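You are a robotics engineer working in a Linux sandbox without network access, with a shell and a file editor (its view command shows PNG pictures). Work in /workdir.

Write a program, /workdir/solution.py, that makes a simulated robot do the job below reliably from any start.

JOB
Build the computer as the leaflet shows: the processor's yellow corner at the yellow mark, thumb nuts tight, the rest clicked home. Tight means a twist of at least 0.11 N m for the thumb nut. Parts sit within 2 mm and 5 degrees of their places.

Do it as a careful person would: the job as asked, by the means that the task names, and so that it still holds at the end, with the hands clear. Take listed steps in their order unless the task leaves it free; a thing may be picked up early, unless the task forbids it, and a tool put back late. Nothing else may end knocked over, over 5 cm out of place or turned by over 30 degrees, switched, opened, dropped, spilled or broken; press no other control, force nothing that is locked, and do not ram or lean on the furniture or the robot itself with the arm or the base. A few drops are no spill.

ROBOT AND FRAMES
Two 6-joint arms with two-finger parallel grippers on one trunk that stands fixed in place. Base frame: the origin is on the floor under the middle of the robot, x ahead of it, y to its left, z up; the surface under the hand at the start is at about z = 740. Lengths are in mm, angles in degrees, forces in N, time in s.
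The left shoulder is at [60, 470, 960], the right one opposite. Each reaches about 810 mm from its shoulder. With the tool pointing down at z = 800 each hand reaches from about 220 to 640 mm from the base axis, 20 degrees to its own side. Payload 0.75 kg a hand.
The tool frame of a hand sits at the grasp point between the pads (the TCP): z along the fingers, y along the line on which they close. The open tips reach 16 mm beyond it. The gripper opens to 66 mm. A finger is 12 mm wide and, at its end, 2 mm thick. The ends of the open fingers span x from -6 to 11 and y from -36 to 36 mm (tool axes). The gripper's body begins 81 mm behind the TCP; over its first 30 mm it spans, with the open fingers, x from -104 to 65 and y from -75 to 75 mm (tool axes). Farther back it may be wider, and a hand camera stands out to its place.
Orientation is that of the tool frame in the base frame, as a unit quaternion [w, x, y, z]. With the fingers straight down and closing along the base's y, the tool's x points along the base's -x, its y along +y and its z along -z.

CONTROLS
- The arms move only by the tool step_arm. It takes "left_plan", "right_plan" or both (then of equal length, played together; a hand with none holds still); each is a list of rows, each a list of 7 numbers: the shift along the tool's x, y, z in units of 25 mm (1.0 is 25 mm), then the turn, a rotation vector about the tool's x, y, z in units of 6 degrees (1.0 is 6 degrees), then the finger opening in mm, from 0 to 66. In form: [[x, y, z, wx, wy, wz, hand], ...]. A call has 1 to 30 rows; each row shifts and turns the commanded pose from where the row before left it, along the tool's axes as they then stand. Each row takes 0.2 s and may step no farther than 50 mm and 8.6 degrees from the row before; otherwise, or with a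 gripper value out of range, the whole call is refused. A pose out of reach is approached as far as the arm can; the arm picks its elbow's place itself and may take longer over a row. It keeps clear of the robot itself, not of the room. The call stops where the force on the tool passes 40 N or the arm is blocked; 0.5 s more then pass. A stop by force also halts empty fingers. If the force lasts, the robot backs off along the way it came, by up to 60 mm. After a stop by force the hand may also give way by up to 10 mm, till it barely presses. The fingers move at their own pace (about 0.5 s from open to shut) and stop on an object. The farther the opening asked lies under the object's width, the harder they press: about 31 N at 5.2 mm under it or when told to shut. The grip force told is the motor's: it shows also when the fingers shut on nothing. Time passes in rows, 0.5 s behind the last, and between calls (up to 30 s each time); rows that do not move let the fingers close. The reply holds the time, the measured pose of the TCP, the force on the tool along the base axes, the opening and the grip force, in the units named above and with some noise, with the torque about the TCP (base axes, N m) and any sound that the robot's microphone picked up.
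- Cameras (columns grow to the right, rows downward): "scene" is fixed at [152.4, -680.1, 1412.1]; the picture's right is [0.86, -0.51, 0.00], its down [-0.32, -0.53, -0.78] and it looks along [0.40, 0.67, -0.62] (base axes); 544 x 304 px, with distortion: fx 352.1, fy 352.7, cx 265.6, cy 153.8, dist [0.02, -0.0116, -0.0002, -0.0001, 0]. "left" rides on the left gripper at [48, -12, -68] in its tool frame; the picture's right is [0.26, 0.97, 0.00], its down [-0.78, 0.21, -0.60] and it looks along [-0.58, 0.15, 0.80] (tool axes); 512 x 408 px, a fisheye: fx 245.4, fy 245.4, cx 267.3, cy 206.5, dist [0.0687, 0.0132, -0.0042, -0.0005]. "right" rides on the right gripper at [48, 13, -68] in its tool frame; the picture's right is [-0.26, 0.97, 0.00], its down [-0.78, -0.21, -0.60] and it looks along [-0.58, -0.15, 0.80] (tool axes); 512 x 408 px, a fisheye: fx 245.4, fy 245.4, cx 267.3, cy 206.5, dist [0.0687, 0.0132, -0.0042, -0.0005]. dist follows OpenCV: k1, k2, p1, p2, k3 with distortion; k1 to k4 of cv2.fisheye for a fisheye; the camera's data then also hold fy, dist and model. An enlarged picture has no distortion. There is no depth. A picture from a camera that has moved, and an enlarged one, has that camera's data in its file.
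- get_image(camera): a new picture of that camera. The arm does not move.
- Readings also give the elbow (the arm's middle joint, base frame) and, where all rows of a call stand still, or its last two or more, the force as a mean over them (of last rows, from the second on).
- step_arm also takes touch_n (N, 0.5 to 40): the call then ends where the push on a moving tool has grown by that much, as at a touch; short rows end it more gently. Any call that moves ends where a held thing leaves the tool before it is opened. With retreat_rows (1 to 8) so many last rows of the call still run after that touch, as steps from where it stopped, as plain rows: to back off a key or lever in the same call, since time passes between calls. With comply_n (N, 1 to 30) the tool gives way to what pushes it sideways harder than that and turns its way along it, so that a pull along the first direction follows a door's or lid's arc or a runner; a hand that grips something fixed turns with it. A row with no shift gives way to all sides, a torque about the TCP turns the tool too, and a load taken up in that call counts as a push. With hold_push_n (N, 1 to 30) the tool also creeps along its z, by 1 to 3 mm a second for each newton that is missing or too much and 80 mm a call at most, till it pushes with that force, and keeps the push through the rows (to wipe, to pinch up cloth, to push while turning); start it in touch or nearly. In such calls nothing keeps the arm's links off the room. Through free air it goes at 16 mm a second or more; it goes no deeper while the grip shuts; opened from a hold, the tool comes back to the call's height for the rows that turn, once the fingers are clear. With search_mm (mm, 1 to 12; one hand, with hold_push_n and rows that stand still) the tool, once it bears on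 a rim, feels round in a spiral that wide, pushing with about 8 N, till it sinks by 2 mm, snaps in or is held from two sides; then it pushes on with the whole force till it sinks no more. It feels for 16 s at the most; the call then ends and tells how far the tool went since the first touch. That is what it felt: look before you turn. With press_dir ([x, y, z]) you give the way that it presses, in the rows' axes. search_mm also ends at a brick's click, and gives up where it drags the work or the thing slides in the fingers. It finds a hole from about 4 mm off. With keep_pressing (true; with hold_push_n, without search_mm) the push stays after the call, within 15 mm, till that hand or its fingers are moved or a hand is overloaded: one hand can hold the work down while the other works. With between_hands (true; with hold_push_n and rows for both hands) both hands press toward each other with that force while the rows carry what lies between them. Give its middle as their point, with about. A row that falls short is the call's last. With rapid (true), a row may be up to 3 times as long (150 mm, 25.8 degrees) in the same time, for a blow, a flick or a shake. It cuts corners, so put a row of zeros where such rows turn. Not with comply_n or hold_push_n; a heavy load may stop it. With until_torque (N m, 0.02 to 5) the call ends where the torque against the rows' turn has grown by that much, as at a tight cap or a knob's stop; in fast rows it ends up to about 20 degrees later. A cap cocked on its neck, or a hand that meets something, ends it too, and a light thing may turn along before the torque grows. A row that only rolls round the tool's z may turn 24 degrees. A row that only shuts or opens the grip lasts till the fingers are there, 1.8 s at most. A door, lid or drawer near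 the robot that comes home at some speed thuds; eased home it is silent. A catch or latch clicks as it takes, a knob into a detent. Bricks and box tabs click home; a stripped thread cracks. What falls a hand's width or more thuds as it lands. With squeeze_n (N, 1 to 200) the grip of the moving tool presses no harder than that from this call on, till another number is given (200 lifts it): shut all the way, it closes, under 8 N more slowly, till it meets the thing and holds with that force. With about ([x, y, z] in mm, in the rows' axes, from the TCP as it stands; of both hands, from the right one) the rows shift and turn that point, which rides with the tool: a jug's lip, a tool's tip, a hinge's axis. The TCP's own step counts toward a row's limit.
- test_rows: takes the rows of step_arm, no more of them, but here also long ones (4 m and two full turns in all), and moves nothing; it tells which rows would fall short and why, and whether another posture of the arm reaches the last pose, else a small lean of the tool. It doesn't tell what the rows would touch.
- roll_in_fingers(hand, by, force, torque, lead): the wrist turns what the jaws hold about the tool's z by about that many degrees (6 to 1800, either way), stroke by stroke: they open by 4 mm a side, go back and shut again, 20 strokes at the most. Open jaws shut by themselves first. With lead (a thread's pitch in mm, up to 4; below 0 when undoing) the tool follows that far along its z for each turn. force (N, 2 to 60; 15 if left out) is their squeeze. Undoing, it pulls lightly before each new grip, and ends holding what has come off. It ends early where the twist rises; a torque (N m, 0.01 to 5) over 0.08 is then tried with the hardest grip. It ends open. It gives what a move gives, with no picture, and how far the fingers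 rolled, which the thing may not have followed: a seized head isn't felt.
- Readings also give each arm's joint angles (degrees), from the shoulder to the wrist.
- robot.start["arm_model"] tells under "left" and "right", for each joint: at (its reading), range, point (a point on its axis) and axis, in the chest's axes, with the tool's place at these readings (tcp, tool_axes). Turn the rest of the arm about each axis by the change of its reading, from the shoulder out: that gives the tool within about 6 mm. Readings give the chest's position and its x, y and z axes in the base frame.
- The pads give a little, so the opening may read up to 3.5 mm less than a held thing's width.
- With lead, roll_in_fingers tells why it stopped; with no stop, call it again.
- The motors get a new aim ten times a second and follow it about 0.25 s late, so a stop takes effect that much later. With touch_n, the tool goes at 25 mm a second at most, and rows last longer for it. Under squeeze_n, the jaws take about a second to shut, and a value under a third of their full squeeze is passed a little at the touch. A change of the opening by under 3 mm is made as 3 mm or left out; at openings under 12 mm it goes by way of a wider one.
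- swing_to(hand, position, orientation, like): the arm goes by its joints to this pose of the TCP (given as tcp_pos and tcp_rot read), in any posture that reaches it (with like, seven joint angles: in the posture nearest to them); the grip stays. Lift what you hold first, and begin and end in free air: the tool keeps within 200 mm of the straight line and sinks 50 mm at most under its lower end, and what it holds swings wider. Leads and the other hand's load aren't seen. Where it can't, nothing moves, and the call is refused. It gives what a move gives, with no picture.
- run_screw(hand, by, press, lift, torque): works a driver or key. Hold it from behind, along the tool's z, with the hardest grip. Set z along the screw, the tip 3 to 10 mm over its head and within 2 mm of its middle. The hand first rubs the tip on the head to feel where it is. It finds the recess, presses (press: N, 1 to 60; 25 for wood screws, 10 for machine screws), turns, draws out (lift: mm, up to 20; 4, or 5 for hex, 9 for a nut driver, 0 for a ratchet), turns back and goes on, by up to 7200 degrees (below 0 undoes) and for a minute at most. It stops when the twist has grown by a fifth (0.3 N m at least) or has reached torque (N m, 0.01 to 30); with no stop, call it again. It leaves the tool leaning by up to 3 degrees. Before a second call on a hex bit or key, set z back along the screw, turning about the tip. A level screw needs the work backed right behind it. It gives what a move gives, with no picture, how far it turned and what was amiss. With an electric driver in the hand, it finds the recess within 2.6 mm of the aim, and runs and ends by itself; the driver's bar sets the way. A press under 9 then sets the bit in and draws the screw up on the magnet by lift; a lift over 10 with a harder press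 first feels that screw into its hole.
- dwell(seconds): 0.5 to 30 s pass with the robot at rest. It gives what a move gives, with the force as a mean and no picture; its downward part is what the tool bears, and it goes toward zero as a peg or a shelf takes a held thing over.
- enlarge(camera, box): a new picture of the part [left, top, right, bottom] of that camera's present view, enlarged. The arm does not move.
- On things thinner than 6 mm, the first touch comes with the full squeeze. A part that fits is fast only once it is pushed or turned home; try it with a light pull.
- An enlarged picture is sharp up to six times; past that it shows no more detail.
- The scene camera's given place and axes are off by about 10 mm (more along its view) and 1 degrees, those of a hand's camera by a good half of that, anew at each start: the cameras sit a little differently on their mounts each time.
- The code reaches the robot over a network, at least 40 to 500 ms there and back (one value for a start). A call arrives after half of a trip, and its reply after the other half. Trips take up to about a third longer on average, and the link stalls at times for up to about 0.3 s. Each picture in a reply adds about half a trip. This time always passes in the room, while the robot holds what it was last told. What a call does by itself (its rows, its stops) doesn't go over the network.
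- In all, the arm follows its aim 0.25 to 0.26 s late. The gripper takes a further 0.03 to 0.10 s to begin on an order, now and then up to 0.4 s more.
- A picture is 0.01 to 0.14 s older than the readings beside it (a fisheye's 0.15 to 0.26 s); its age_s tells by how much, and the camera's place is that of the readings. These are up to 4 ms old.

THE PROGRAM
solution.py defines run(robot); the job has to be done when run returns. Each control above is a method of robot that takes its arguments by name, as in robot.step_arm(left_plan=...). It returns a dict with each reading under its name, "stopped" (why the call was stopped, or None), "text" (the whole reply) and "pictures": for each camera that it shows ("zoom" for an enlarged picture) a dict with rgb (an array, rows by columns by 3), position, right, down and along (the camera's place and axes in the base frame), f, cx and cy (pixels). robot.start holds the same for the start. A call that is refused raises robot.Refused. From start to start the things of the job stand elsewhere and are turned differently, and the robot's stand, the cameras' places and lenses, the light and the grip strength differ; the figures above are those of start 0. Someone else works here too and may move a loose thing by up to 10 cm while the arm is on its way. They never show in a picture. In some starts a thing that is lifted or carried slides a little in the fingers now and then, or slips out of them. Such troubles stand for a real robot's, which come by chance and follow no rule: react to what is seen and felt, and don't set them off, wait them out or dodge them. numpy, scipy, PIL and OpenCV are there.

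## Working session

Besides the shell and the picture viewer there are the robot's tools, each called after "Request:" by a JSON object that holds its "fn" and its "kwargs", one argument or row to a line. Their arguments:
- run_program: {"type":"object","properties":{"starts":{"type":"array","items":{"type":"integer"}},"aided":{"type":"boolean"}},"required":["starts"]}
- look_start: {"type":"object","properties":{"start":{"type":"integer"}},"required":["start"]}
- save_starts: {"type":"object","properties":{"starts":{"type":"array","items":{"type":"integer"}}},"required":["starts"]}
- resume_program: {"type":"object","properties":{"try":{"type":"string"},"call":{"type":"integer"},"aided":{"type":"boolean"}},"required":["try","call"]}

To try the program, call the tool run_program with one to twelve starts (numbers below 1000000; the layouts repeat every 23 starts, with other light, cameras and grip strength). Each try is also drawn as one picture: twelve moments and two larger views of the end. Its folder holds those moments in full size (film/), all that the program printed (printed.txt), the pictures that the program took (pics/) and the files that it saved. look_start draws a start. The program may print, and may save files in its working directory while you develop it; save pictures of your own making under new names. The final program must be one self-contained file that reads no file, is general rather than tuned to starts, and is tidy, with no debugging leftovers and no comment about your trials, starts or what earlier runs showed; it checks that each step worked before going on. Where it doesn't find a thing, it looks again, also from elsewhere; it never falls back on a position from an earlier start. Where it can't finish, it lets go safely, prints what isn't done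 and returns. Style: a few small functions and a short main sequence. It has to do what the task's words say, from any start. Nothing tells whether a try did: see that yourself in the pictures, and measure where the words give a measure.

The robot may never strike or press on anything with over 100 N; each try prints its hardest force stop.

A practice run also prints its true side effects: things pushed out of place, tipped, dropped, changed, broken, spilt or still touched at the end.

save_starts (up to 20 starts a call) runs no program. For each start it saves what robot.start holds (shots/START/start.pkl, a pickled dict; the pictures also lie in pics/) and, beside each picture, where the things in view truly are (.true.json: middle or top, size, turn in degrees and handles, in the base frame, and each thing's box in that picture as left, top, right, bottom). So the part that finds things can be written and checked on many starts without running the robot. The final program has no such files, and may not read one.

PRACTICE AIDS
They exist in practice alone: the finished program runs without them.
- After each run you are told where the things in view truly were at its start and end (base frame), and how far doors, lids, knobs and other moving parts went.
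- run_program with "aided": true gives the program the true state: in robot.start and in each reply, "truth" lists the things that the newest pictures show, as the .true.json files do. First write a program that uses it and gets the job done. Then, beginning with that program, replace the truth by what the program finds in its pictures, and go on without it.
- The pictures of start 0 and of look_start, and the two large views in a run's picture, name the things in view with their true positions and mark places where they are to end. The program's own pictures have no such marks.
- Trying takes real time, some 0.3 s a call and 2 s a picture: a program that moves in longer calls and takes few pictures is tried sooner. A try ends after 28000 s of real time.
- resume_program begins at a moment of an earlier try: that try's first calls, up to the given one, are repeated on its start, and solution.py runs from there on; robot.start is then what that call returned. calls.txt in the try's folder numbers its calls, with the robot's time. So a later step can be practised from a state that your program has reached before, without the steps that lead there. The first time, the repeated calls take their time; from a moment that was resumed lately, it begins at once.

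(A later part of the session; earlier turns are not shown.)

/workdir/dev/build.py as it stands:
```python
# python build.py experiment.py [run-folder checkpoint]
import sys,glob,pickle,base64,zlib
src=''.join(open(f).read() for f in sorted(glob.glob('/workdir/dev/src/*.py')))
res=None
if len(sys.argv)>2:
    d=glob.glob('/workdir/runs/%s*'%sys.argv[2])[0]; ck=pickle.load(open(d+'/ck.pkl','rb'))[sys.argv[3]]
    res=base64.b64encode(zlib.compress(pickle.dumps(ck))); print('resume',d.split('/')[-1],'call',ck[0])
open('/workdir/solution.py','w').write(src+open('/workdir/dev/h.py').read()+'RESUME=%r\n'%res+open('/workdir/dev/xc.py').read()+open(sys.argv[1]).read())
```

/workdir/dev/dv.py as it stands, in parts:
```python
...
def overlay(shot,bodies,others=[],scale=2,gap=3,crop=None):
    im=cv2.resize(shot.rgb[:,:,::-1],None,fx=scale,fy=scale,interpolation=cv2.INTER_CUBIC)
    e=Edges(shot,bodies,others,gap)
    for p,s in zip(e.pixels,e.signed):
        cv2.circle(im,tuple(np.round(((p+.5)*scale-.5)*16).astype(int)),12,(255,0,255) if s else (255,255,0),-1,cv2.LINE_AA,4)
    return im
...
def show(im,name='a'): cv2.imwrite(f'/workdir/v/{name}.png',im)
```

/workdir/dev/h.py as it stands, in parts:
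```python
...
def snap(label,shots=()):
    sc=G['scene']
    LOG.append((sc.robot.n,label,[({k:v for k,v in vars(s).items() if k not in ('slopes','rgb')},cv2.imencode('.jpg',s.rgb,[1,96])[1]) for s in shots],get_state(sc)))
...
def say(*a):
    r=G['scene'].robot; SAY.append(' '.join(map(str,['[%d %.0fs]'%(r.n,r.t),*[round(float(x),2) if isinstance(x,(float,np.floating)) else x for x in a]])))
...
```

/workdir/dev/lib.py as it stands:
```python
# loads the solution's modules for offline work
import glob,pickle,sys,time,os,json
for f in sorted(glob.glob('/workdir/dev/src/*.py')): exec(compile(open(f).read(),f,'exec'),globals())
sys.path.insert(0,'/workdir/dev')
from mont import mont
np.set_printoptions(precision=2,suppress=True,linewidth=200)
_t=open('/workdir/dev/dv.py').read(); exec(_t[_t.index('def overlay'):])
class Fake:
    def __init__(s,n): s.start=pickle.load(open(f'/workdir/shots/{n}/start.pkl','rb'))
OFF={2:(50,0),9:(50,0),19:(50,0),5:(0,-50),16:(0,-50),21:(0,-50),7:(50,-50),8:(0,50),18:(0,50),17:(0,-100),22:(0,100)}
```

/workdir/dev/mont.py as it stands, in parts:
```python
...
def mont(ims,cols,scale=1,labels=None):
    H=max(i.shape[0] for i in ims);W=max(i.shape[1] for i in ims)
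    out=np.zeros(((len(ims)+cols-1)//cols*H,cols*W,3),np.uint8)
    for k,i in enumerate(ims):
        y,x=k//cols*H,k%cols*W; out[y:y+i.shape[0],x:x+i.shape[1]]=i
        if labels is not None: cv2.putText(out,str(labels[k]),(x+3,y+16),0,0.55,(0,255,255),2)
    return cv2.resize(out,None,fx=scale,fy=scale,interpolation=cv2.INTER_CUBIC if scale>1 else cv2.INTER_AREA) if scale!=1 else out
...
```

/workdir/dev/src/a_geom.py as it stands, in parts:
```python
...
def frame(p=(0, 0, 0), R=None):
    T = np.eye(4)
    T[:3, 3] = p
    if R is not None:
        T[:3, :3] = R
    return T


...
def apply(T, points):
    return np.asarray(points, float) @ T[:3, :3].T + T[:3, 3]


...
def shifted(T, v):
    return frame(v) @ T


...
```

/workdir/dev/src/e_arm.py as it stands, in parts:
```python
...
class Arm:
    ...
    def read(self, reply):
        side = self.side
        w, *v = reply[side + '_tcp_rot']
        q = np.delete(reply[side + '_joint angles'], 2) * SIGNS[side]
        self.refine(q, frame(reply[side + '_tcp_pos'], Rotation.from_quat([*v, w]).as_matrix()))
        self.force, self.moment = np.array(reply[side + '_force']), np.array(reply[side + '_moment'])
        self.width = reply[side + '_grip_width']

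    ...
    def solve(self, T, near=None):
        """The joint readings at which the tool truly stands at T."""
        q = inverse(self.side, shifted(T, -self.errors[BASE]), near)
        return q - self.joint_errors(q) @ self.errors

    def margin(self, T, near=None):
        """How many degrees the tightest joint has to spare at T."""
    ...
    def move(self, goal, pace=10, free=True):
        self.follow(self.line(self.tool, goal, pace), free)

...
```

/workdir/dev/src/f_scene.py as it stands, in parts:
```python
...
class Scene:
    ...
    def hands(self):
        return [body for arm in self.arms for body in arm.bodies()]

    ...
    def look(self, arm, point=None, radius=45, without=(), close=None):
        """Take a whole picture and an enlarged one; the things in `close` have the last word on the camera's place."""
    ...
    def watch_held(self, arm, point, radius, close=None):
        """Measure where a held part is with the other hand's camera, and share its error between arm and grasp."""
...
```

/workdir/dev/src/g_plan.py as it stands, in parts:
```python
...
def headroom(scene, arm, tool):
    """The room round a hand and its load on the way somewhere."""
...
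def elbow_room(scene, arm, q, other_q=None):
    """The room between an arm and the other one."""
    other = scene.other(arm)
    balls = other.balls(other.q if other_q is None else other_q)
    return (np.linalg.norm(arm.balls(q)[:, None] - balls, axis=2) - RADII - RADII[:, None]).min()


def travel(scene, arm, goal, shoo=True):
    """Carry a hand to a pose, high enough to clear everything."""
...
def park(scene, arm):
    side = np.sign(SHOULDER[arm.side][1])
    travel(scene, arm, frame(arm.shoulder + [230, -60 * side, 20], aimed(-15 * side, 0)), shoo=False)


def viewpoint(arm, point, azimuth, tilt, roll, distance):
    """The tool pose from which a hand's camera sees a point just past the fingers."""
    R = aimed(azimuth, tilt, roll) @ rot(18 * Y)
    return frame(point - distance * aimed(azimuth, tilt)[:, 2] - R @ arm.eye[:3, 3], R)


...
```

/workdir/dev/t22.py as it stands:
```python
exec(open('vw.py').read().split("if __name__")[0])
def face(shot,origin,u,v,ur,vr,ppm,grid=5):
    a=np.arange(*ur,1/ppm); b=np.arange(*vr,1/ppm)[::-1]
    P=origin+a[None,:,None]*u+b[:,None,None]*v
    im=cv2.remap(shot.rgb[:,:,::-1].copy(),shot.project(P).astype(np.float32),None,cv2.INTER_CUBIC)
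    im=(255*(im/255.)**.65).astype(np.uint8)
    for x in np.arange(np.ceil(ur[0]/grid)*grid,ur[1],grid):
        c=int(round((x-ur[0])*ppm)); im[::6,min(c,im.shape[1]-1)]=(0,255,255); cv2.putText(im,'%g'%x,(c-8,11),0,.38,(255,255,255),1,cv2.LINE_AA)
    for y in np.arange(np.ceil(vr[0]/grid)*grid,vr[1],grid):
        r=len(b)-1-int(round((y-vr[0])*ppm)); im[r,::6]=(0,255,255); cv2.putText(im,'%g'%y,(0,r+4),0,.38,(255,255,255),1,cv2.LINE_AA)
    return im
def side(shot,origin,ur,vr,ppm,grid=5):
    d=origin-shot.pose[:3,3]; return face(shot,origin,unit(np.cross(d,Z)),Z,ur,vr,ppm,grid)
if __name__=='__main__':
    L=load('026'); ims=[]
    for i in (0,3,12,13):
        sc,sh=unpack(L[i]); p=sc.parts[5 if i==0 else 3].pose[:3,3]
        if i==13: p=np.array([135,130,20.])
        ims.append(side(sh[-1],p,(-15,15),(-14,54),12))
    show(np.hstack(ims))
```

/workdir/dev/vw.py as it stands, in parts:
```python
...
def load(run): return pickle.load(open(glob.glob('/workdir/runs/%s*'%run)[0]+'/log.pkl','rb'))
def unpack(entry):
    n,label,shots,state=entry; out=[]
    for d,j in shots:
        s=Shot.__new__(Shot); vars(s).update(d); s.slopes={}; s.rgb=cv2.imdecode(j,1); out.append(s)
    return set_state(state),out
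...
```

View /workdir/v/a.png

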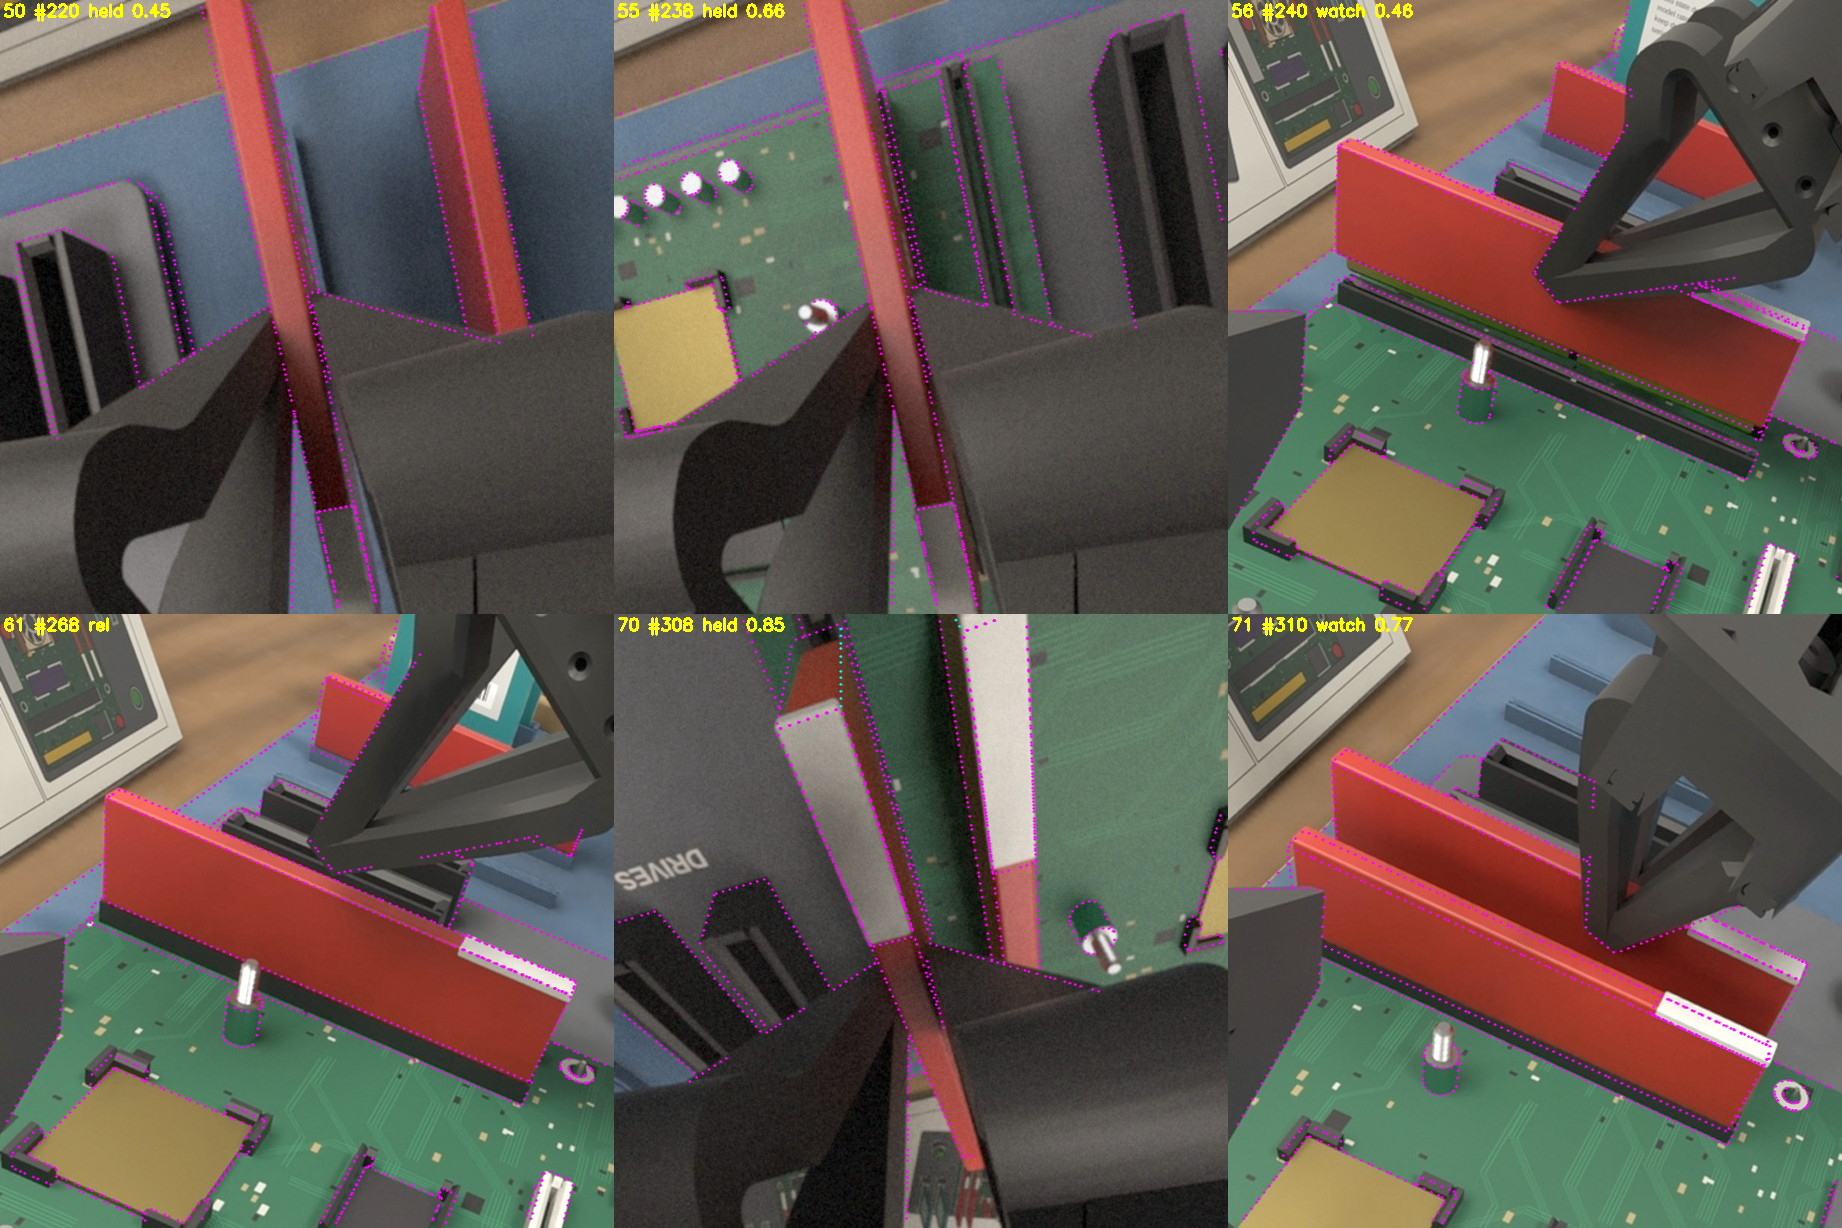

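```bash
cd /workdir/dev; python vw.py 035_start98 | tr ';' '\n' | tail -14 | tr '\n' ';';  python vw.py 035_start144 | tr ';' '\n' | tail -12 | tr '\n' ';'; cat > t31.py <<'E'
exec(open('t22.py').read().split("if __name__=='__main__':")[0])
L=load('035_start75'); ims=[]
sc,sh=unpack(L[61]); B=sc.parts[1].pose
ims.append(face(sh[-1],apply(B,(31,-65+3.6,0)),-X,Z,(-75,75),(-2,44),12))
sc,sh=unpack(L[56]); P=sc.parts[10].pose
ims.append(face(sh[-1],apply(P,(0,0.7,0)),-P[:3,0],P[:3,2],(-75,75),(-6,14),12))
sc,sh=unpack(L[47]); B=sc.parts[1].pose
ims.append(face(sh[-1],apply(B,(31,-65+3.25,0)),-X,Z,(-75,75),(-2,18),12))
ims.append(face(sh[-1],apply(B,(31,-65,10)),-X,-Y,(-75,75),(-10,10),12))
show(np.vstack(ims))
E
python t31.py
```

```text
 17:#57 watch 0.70; 18:#62 held 0.80; 19:#64 watch 0.69; 20:#77 held 0.81; 21:#79 watch 0.69; 22:#84 rel; 23:#91 post; 24:#96 pick; 25:#99 pick; 26:#106 held 0.64; 27:#111 held 0.67; 28:#113 watch 0.62; 29:#119 held 0.64; 30:#121 watch 0.55; 23:#83 watch 0.70; 24:#102 held 0.79; 25:#104 watch 0.70; 26:#109 rel; 27:#116 post; 28:#121 pick; 29:#124 pick; 30:#129 held 0.75; 31:#134 held 0.82; 32:#136 watch 0.80; 33:#143 held 0.78; 34:#145 watch 0.78;
```

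View /workdir/v/a.png

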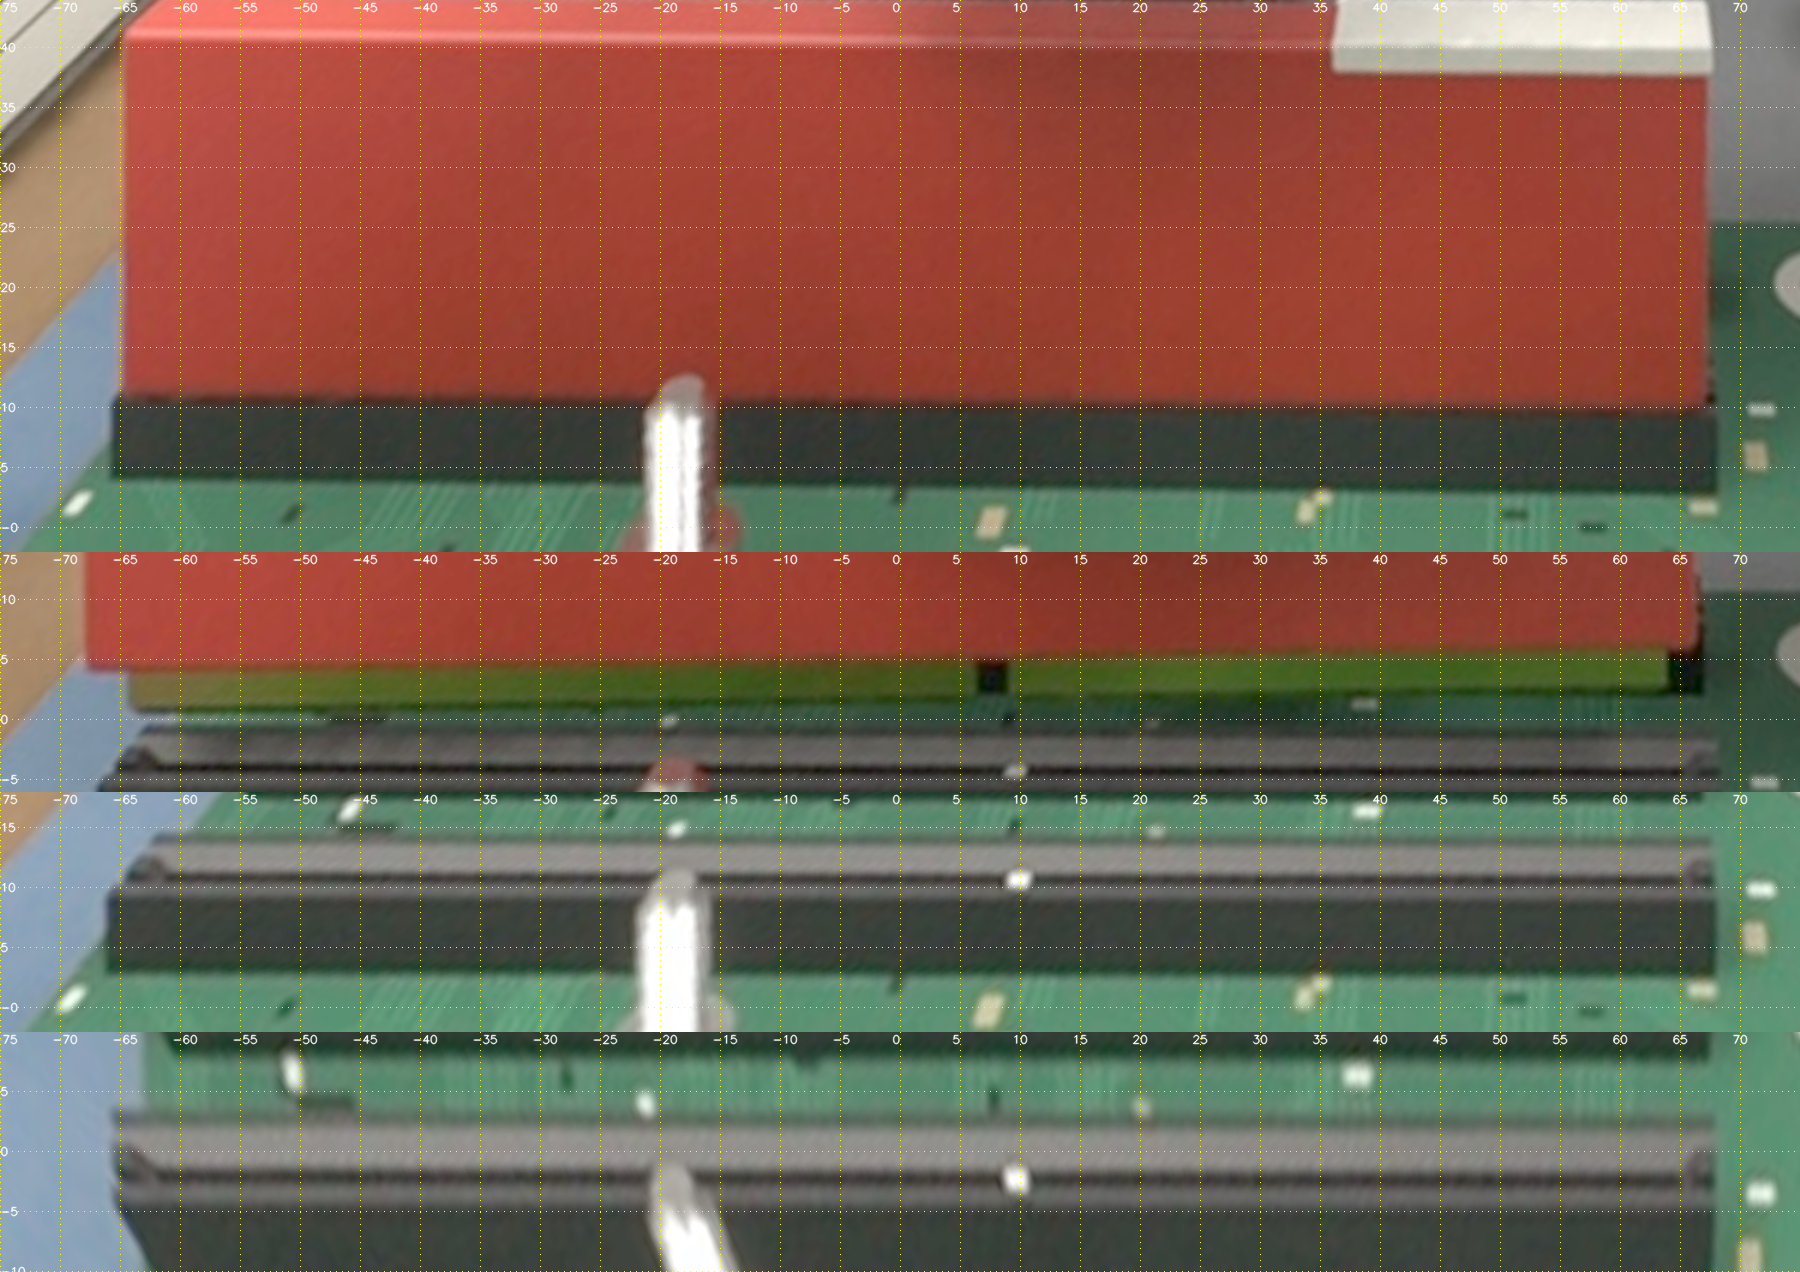

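```bash
cd /workdir/dev; cat > t31.py <<'E'
exec(open('t22.py').read().split("if __name__=='__main__':")[0])
ims=[]
for run,i,j in (('035_start98',30,29),('035_start144',34,33)):
    L=load(run)
    for k in (i,j):
        sc,sh=unpack(L[k]); s=sh[-1]; s.rgb=(255*(s.rgb/255.)**.75).astype(np.uint8); ims.append(overlay(s,[sc.bench]+[p for p in sc.parts if p.seen]+sc.hands(),[],800/max(s.size),9))
show(mont(ims,2,1,['']*4))
E
python t31.py
```

```text
(no output)
```

View /workdir/v/a.png

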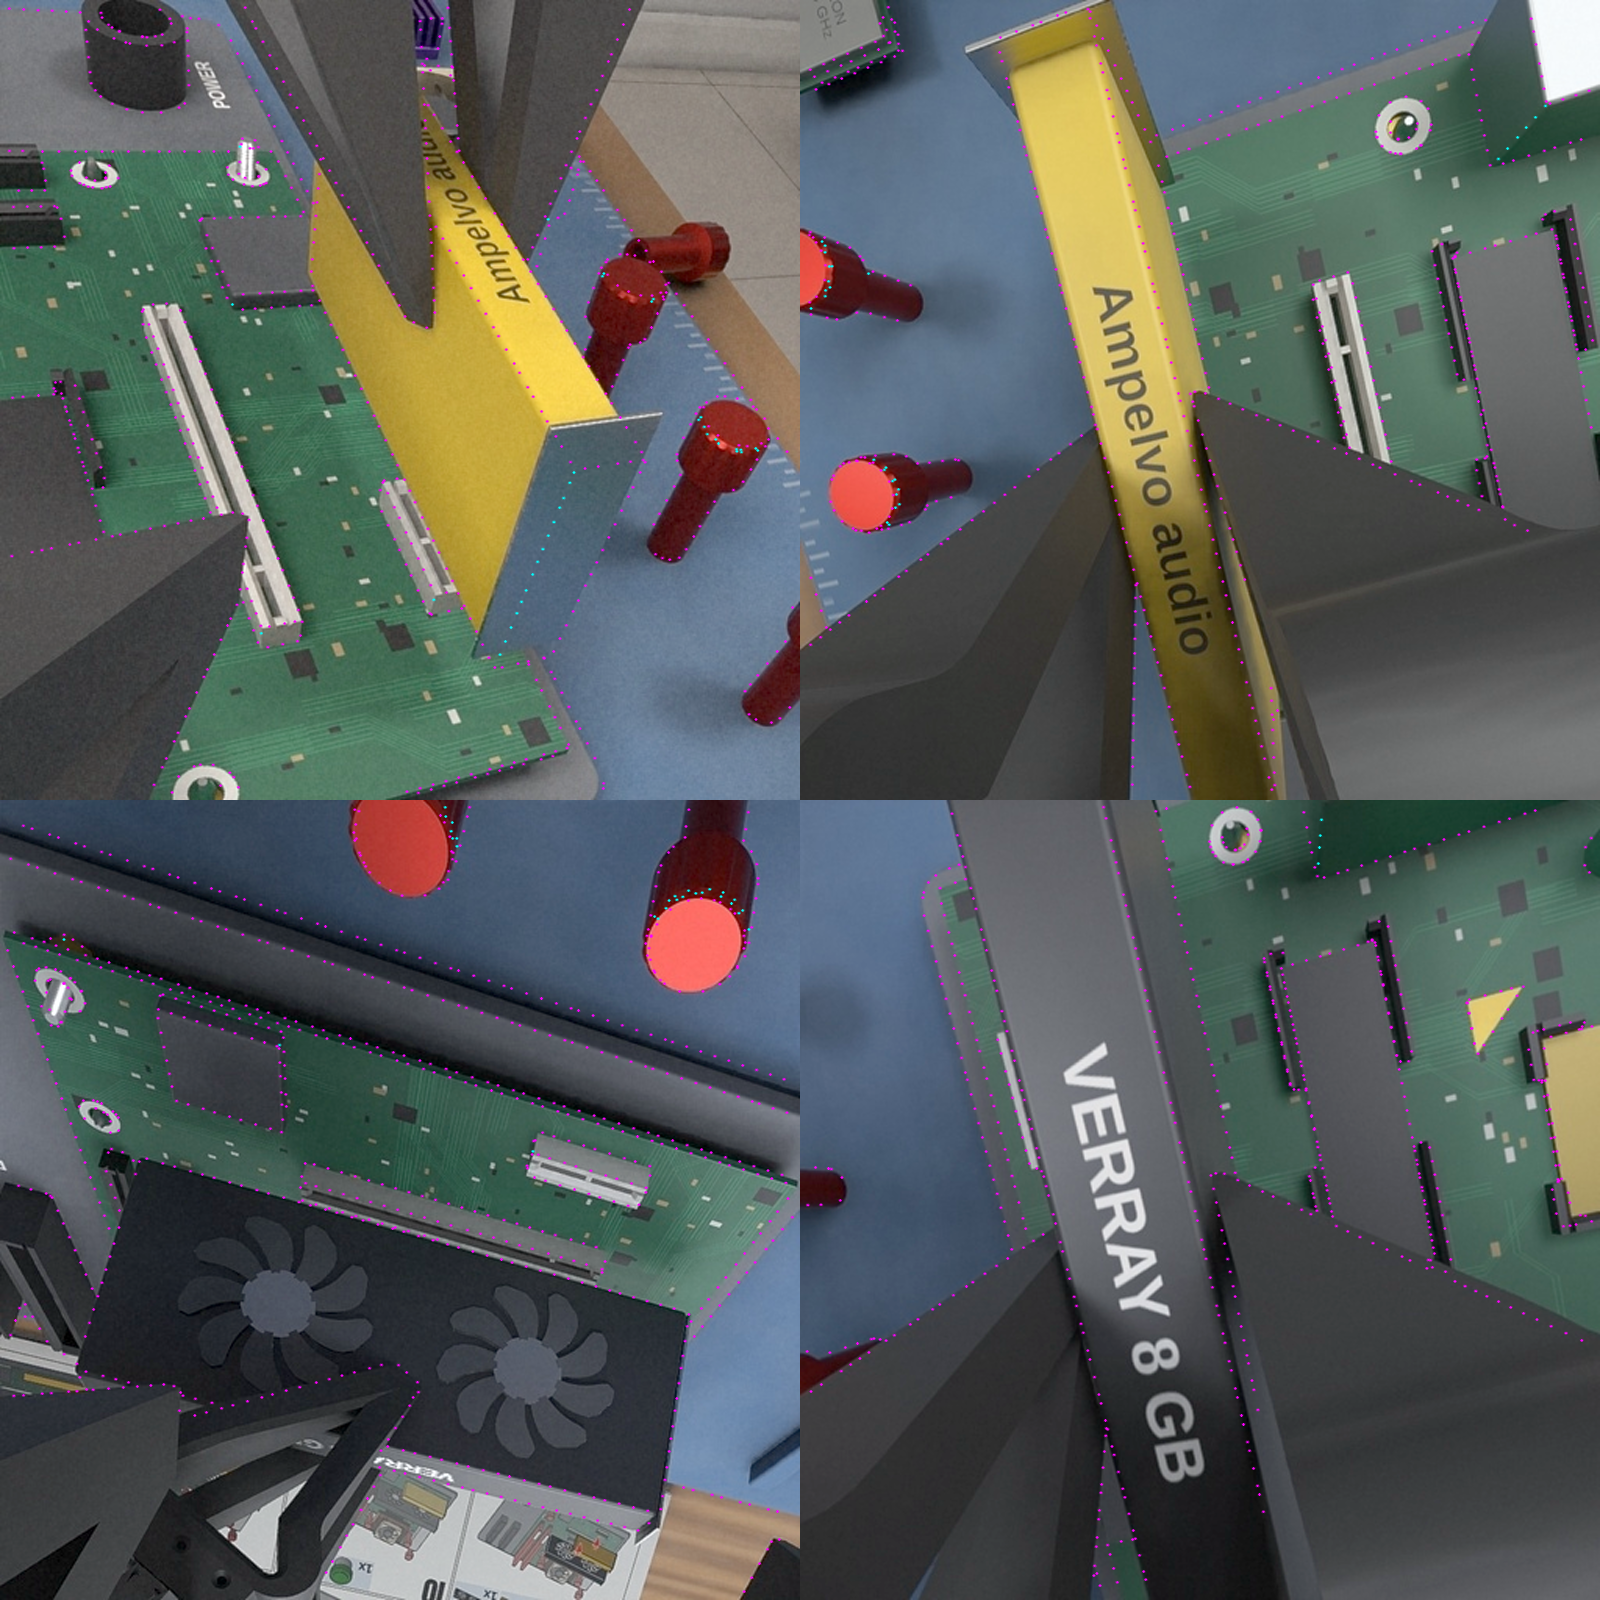

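```bash
cd /workdir/dev; cat > x6.py <<'E'
def experiment(scene):
    arm=scene.arms[1]; obs=scene.arms[0]; part=arm.held
    arm.move(shifted(arm.tool,35*Z))
    for azs,tilt in (((0,-15,15,-30),75),((-90,-75,-60),72),((180,165,-165,-150),65)):
        for az,roll,dist in product(azs,(0,180),(190,240,290)):
            T=viewpoint(obs,part.middle-10*Z,az,tilt,roll,dist)
            if obs.margin(T)>3 and headroom(scene,obs,T)>15 and elbow_room(scene,obs,obs.solve(T))>30: break
        else: continue
        travel(scene,obs,T,shoo=False); say(az,roll,dist)
        scene.watch_held(arm,part.middle,part.shape.radius+5,close=[scene.parts[1]])
    park(scene,obs)
    home=np.array(part.kind.homes[0],float)+[0,20,0]
    travel(scene,arm,shifted(frame(home)@arm.grasp.pose,[-50,0,110])); snap('rest',scene.look(arm,home,60))
E
python build.py x6.py 035_start98 over12
```

```text
resume 035_start98 call 122
```

Request:
{"fn": "resume_program", "kwargs": {
  "try": "035_start98",
  "call": 122
}}

```text
start 98: the program ran to its end; ended at 200 s after 23 calls; force stops 0; side effects: pc sound is still touched; picture: runs/038_start98/film.png
truly, at the start (base frame, mm): green motherboard middle [550.0, 270.0, 775.0], turned -90.0 degrees; processor middle [385.0, 190.0, 760.0], turned -90.0 degrees; copper cooler middle [385.0, 310.0, 766.0], turned -90.0 degrees; thumb nut middle [380.0, 115.0, 769.0], turned -90.0 degrees; thumb nut middle [380.0, 63.0, 769.0], turned -90.0 degrees; thumb nut middle [380.0, 11.0, 769.0], turned -90.0 degrees; thumb nut middle [318.0, -50.0, 753.0], turned -169.0 degrees; cooler fan middle [380.0, -110.0, 755.0], turned -90.0 degrees; purple heat sink middle [365.0, -205.0, 755.0], turned -90.0 degrees; memory stick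 middle [590.0, -215.0, 768.0], turned -90.0 degrees; memory stick middle [590.0, -260.0, 768.0], turned -90.0 degrees; graphics card middle [480.0, -337.0, 787.0], turned -90.0 degrees; sound card middle [415.0, -341.0, 780.0], turned -90.0 degrees; teal drive middle [610.0, -320.0, 798.0], turned -90.0 degrees; teal drive middle [610.0, -380.0, 798.0], turned -90.0 degrees; green power button middle [360.0, -310.0, 761.0], turned -90.0 degrees
truly, at the end (base frame, mm): green motherboard middle [545.0, 21.0, 781.0], turned -90.0 degrees; processor middle [385.0, 190.0, 760.0], turned -90.0 degrees; copper cooler middle [385.0, 310.0, 766.0], turned -90.0 degrees; thumb nut middle [380.0, 115.0, 769.0], turned -90.0 degrees; thumb nut middle [380.0, 63.0, 769.0], turned -90.0 degrees; thumb nut middle [380.0, 11.0, 769.0], turned -90.0 degrees; thumb nut middle [317.0, -48.0, 753.0], turned 137.0 degrees; cooler fan middle [380.0, -110.0, 755.0], turned -90.0 degrees; purple heat sink middle [365.0, -205.0, 755.0], turned -90.0 degrees; memory stick middle [590.0, -215.0, 768.0], turned -90.0 degrees; memory stick middle [590.0, -260.0, 768.0], turned -90.0 degrees; graphics card middle [480.0, -337.0, 787.0], turned -90.0 degrees; sound card middle [364.0, -325.0, 887.0], turned -90.0 degrees; teal drive middle [610.0, -320.0, 798.0], turned -90.0 degrees; teal drive middle [610.0, -380.0, 798.0], turned -90.0 degrees; green power button middle [360.0, -310.0, 761.0], turned -90.0 degrees
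```

```bash
cd /workdir/dev; python build.py x6.py 035_start144 over13
```

```text
resume 035_start144 call 146
```

Request:
{"fn": "resume_program", "kwargs": {
  "try": "035_start144",
  "call": 146
}}

```text
start 144: the program ran to its end; ended at 200 s after 21 calls; force stops 0; side effects: pc gpu is still touched; picture: runs/039_start144/film.png
truly, at the start (base frame, mm): green motherboard middle [550.0, 270.0, 775.0], turned -90.0 degrees; processor middle [385.0, 190.0, 760.0], turned -90.0 degrees; copper cooler middle [385.0, 310.0, 766.0], turned -90.0 degrees; thumb nut middle [380.0, 115.0, 769.0], turned -90.0 degrees; thumb nut middle [380.0, 63.0, 769.0], turned -90.0 degrees; thumb nut middle [380.0, 11.0, 769.0], turned -90.0 degrees; thumb nut middle [318.0, -50.0, 753.0], turned -169.0 degrees; cooler fan middle [380.0, -110.0, 755.0], turned -90.0 degrees; purple heat sink middle [365.0, -205.0, 755.0], turned -90.0 degrees; memory stick middle [590.0, -215.0, 768.0], turned -90.0 degrees; memory stick middle [590.0, -260.0, 768.0], turned -90.0 degrees; graphics card middle [480.0, -337.0, 787.0], turned -90.0 degrees; sound card middle [415.0, -341.0, 780.0], turned -90.0 degrees; teal drive middle [610.0, -320.0, 798.0], turned -90.0 degrees; teal drive middle [610.0, -380.0, 798.0], turned -90.0 degrees; green power button middle [360.0, -310.0, 761.0], turned -90.0 degrees
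truly, at the end (base frame, mm): green motherboard middle [546.0, 20.0, 781.0], turned -90.0 degrees; copper cooler middle [385.0, 310.0, 766.0], turned -90.0 degrees; thumb nut middle [380.0, 115.0, 769.0], turned -90.0 degrees; thumb nut middle [380.0, 63.0, 769.0], turned -90.0 degrees; thumb nut middle [380.0, 11.0, 769.0], turned -90.0 degrees; thumb nut middle [317.0, -48.0, 753.0], turned 137.0 degrees; cooler fan middle [380.0, -110.0, 755.0], turned -90.0 degrees; purple heat sink middle [365.0, -205.0, 755.0], turned -90.0 degrees; memory stick middle [590.0, -215.0, 768.0], turned -90.0 degrees; memory stick middle [590.0, -260.0, 768.0], turned -90.0 degrees; graphics card middle [430.0, -319.0, 895.0], turned -90.0 degrees; sound card middle [415.0, -341.0, 780.0], turned -90.0 degrees; teal drive middle [610.0, -320.0, 798.0], turned -90.0 degrees; teal drive middle [610.0, -380.0, 798.0], turned -90.0 degrees; green power button middle [360.0, -310.0, 761.0], turned -90.0 degrees; computer frame middle [545.0, -20.0, 764.0], turned -90.0 degrees
```

```bash
cd /workdir/dev; cat ../runs/038*/say.txt ../runs/039*/say.txt | cut -c1-200; python vw.py 038; python vw.py 039
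```

```text
[127 173s] -15 0 240
[134 186s] -90 0 190
[145 200s] end
[149 173s] -15 0 190
[156 186s] -90 0 190
[167 200s] end
0:#130 watch 0.64; 1:#137 watch 0.14; 2:#145 rest
0:#152 watch 0.90; 1:#159 watch 0.34; 2:#167 rest
```

```bash
cd /workdir/dev; cat > t31.py <<'E'
exec(open('t22.py').read().split("if __name__=='__main__':")[0])
ims=[]
for run,i,w in (('038',12,60),('039',13,88)):
    L=load(run)
    sc,sh=unpack(L[0]); P=sc.parts[i].pose
    ims.append(face(sh[-1],apply(P,(-.8,0,0)),P[:3,1],P[:3,2],(-88,88),(-8,14),9))
    ims.append(face(sh[-1],apply(P,(-(6,8)[i-12],0,0)),P[:3,1],P[:3,2],(-88,88),(0,80) if i==13 else (0,66),9))
    sc,sh=unpack(L[2]); h=np.array(sc.parts[i].kind.homes[0],float); h[1:]=-300,8
    ims.append(face(sh[-1],h,Y,-X,(-88,88),(-8,8),9))
show(np.vstack(ims))
E
python t31.py
```

```text
(no output)
```

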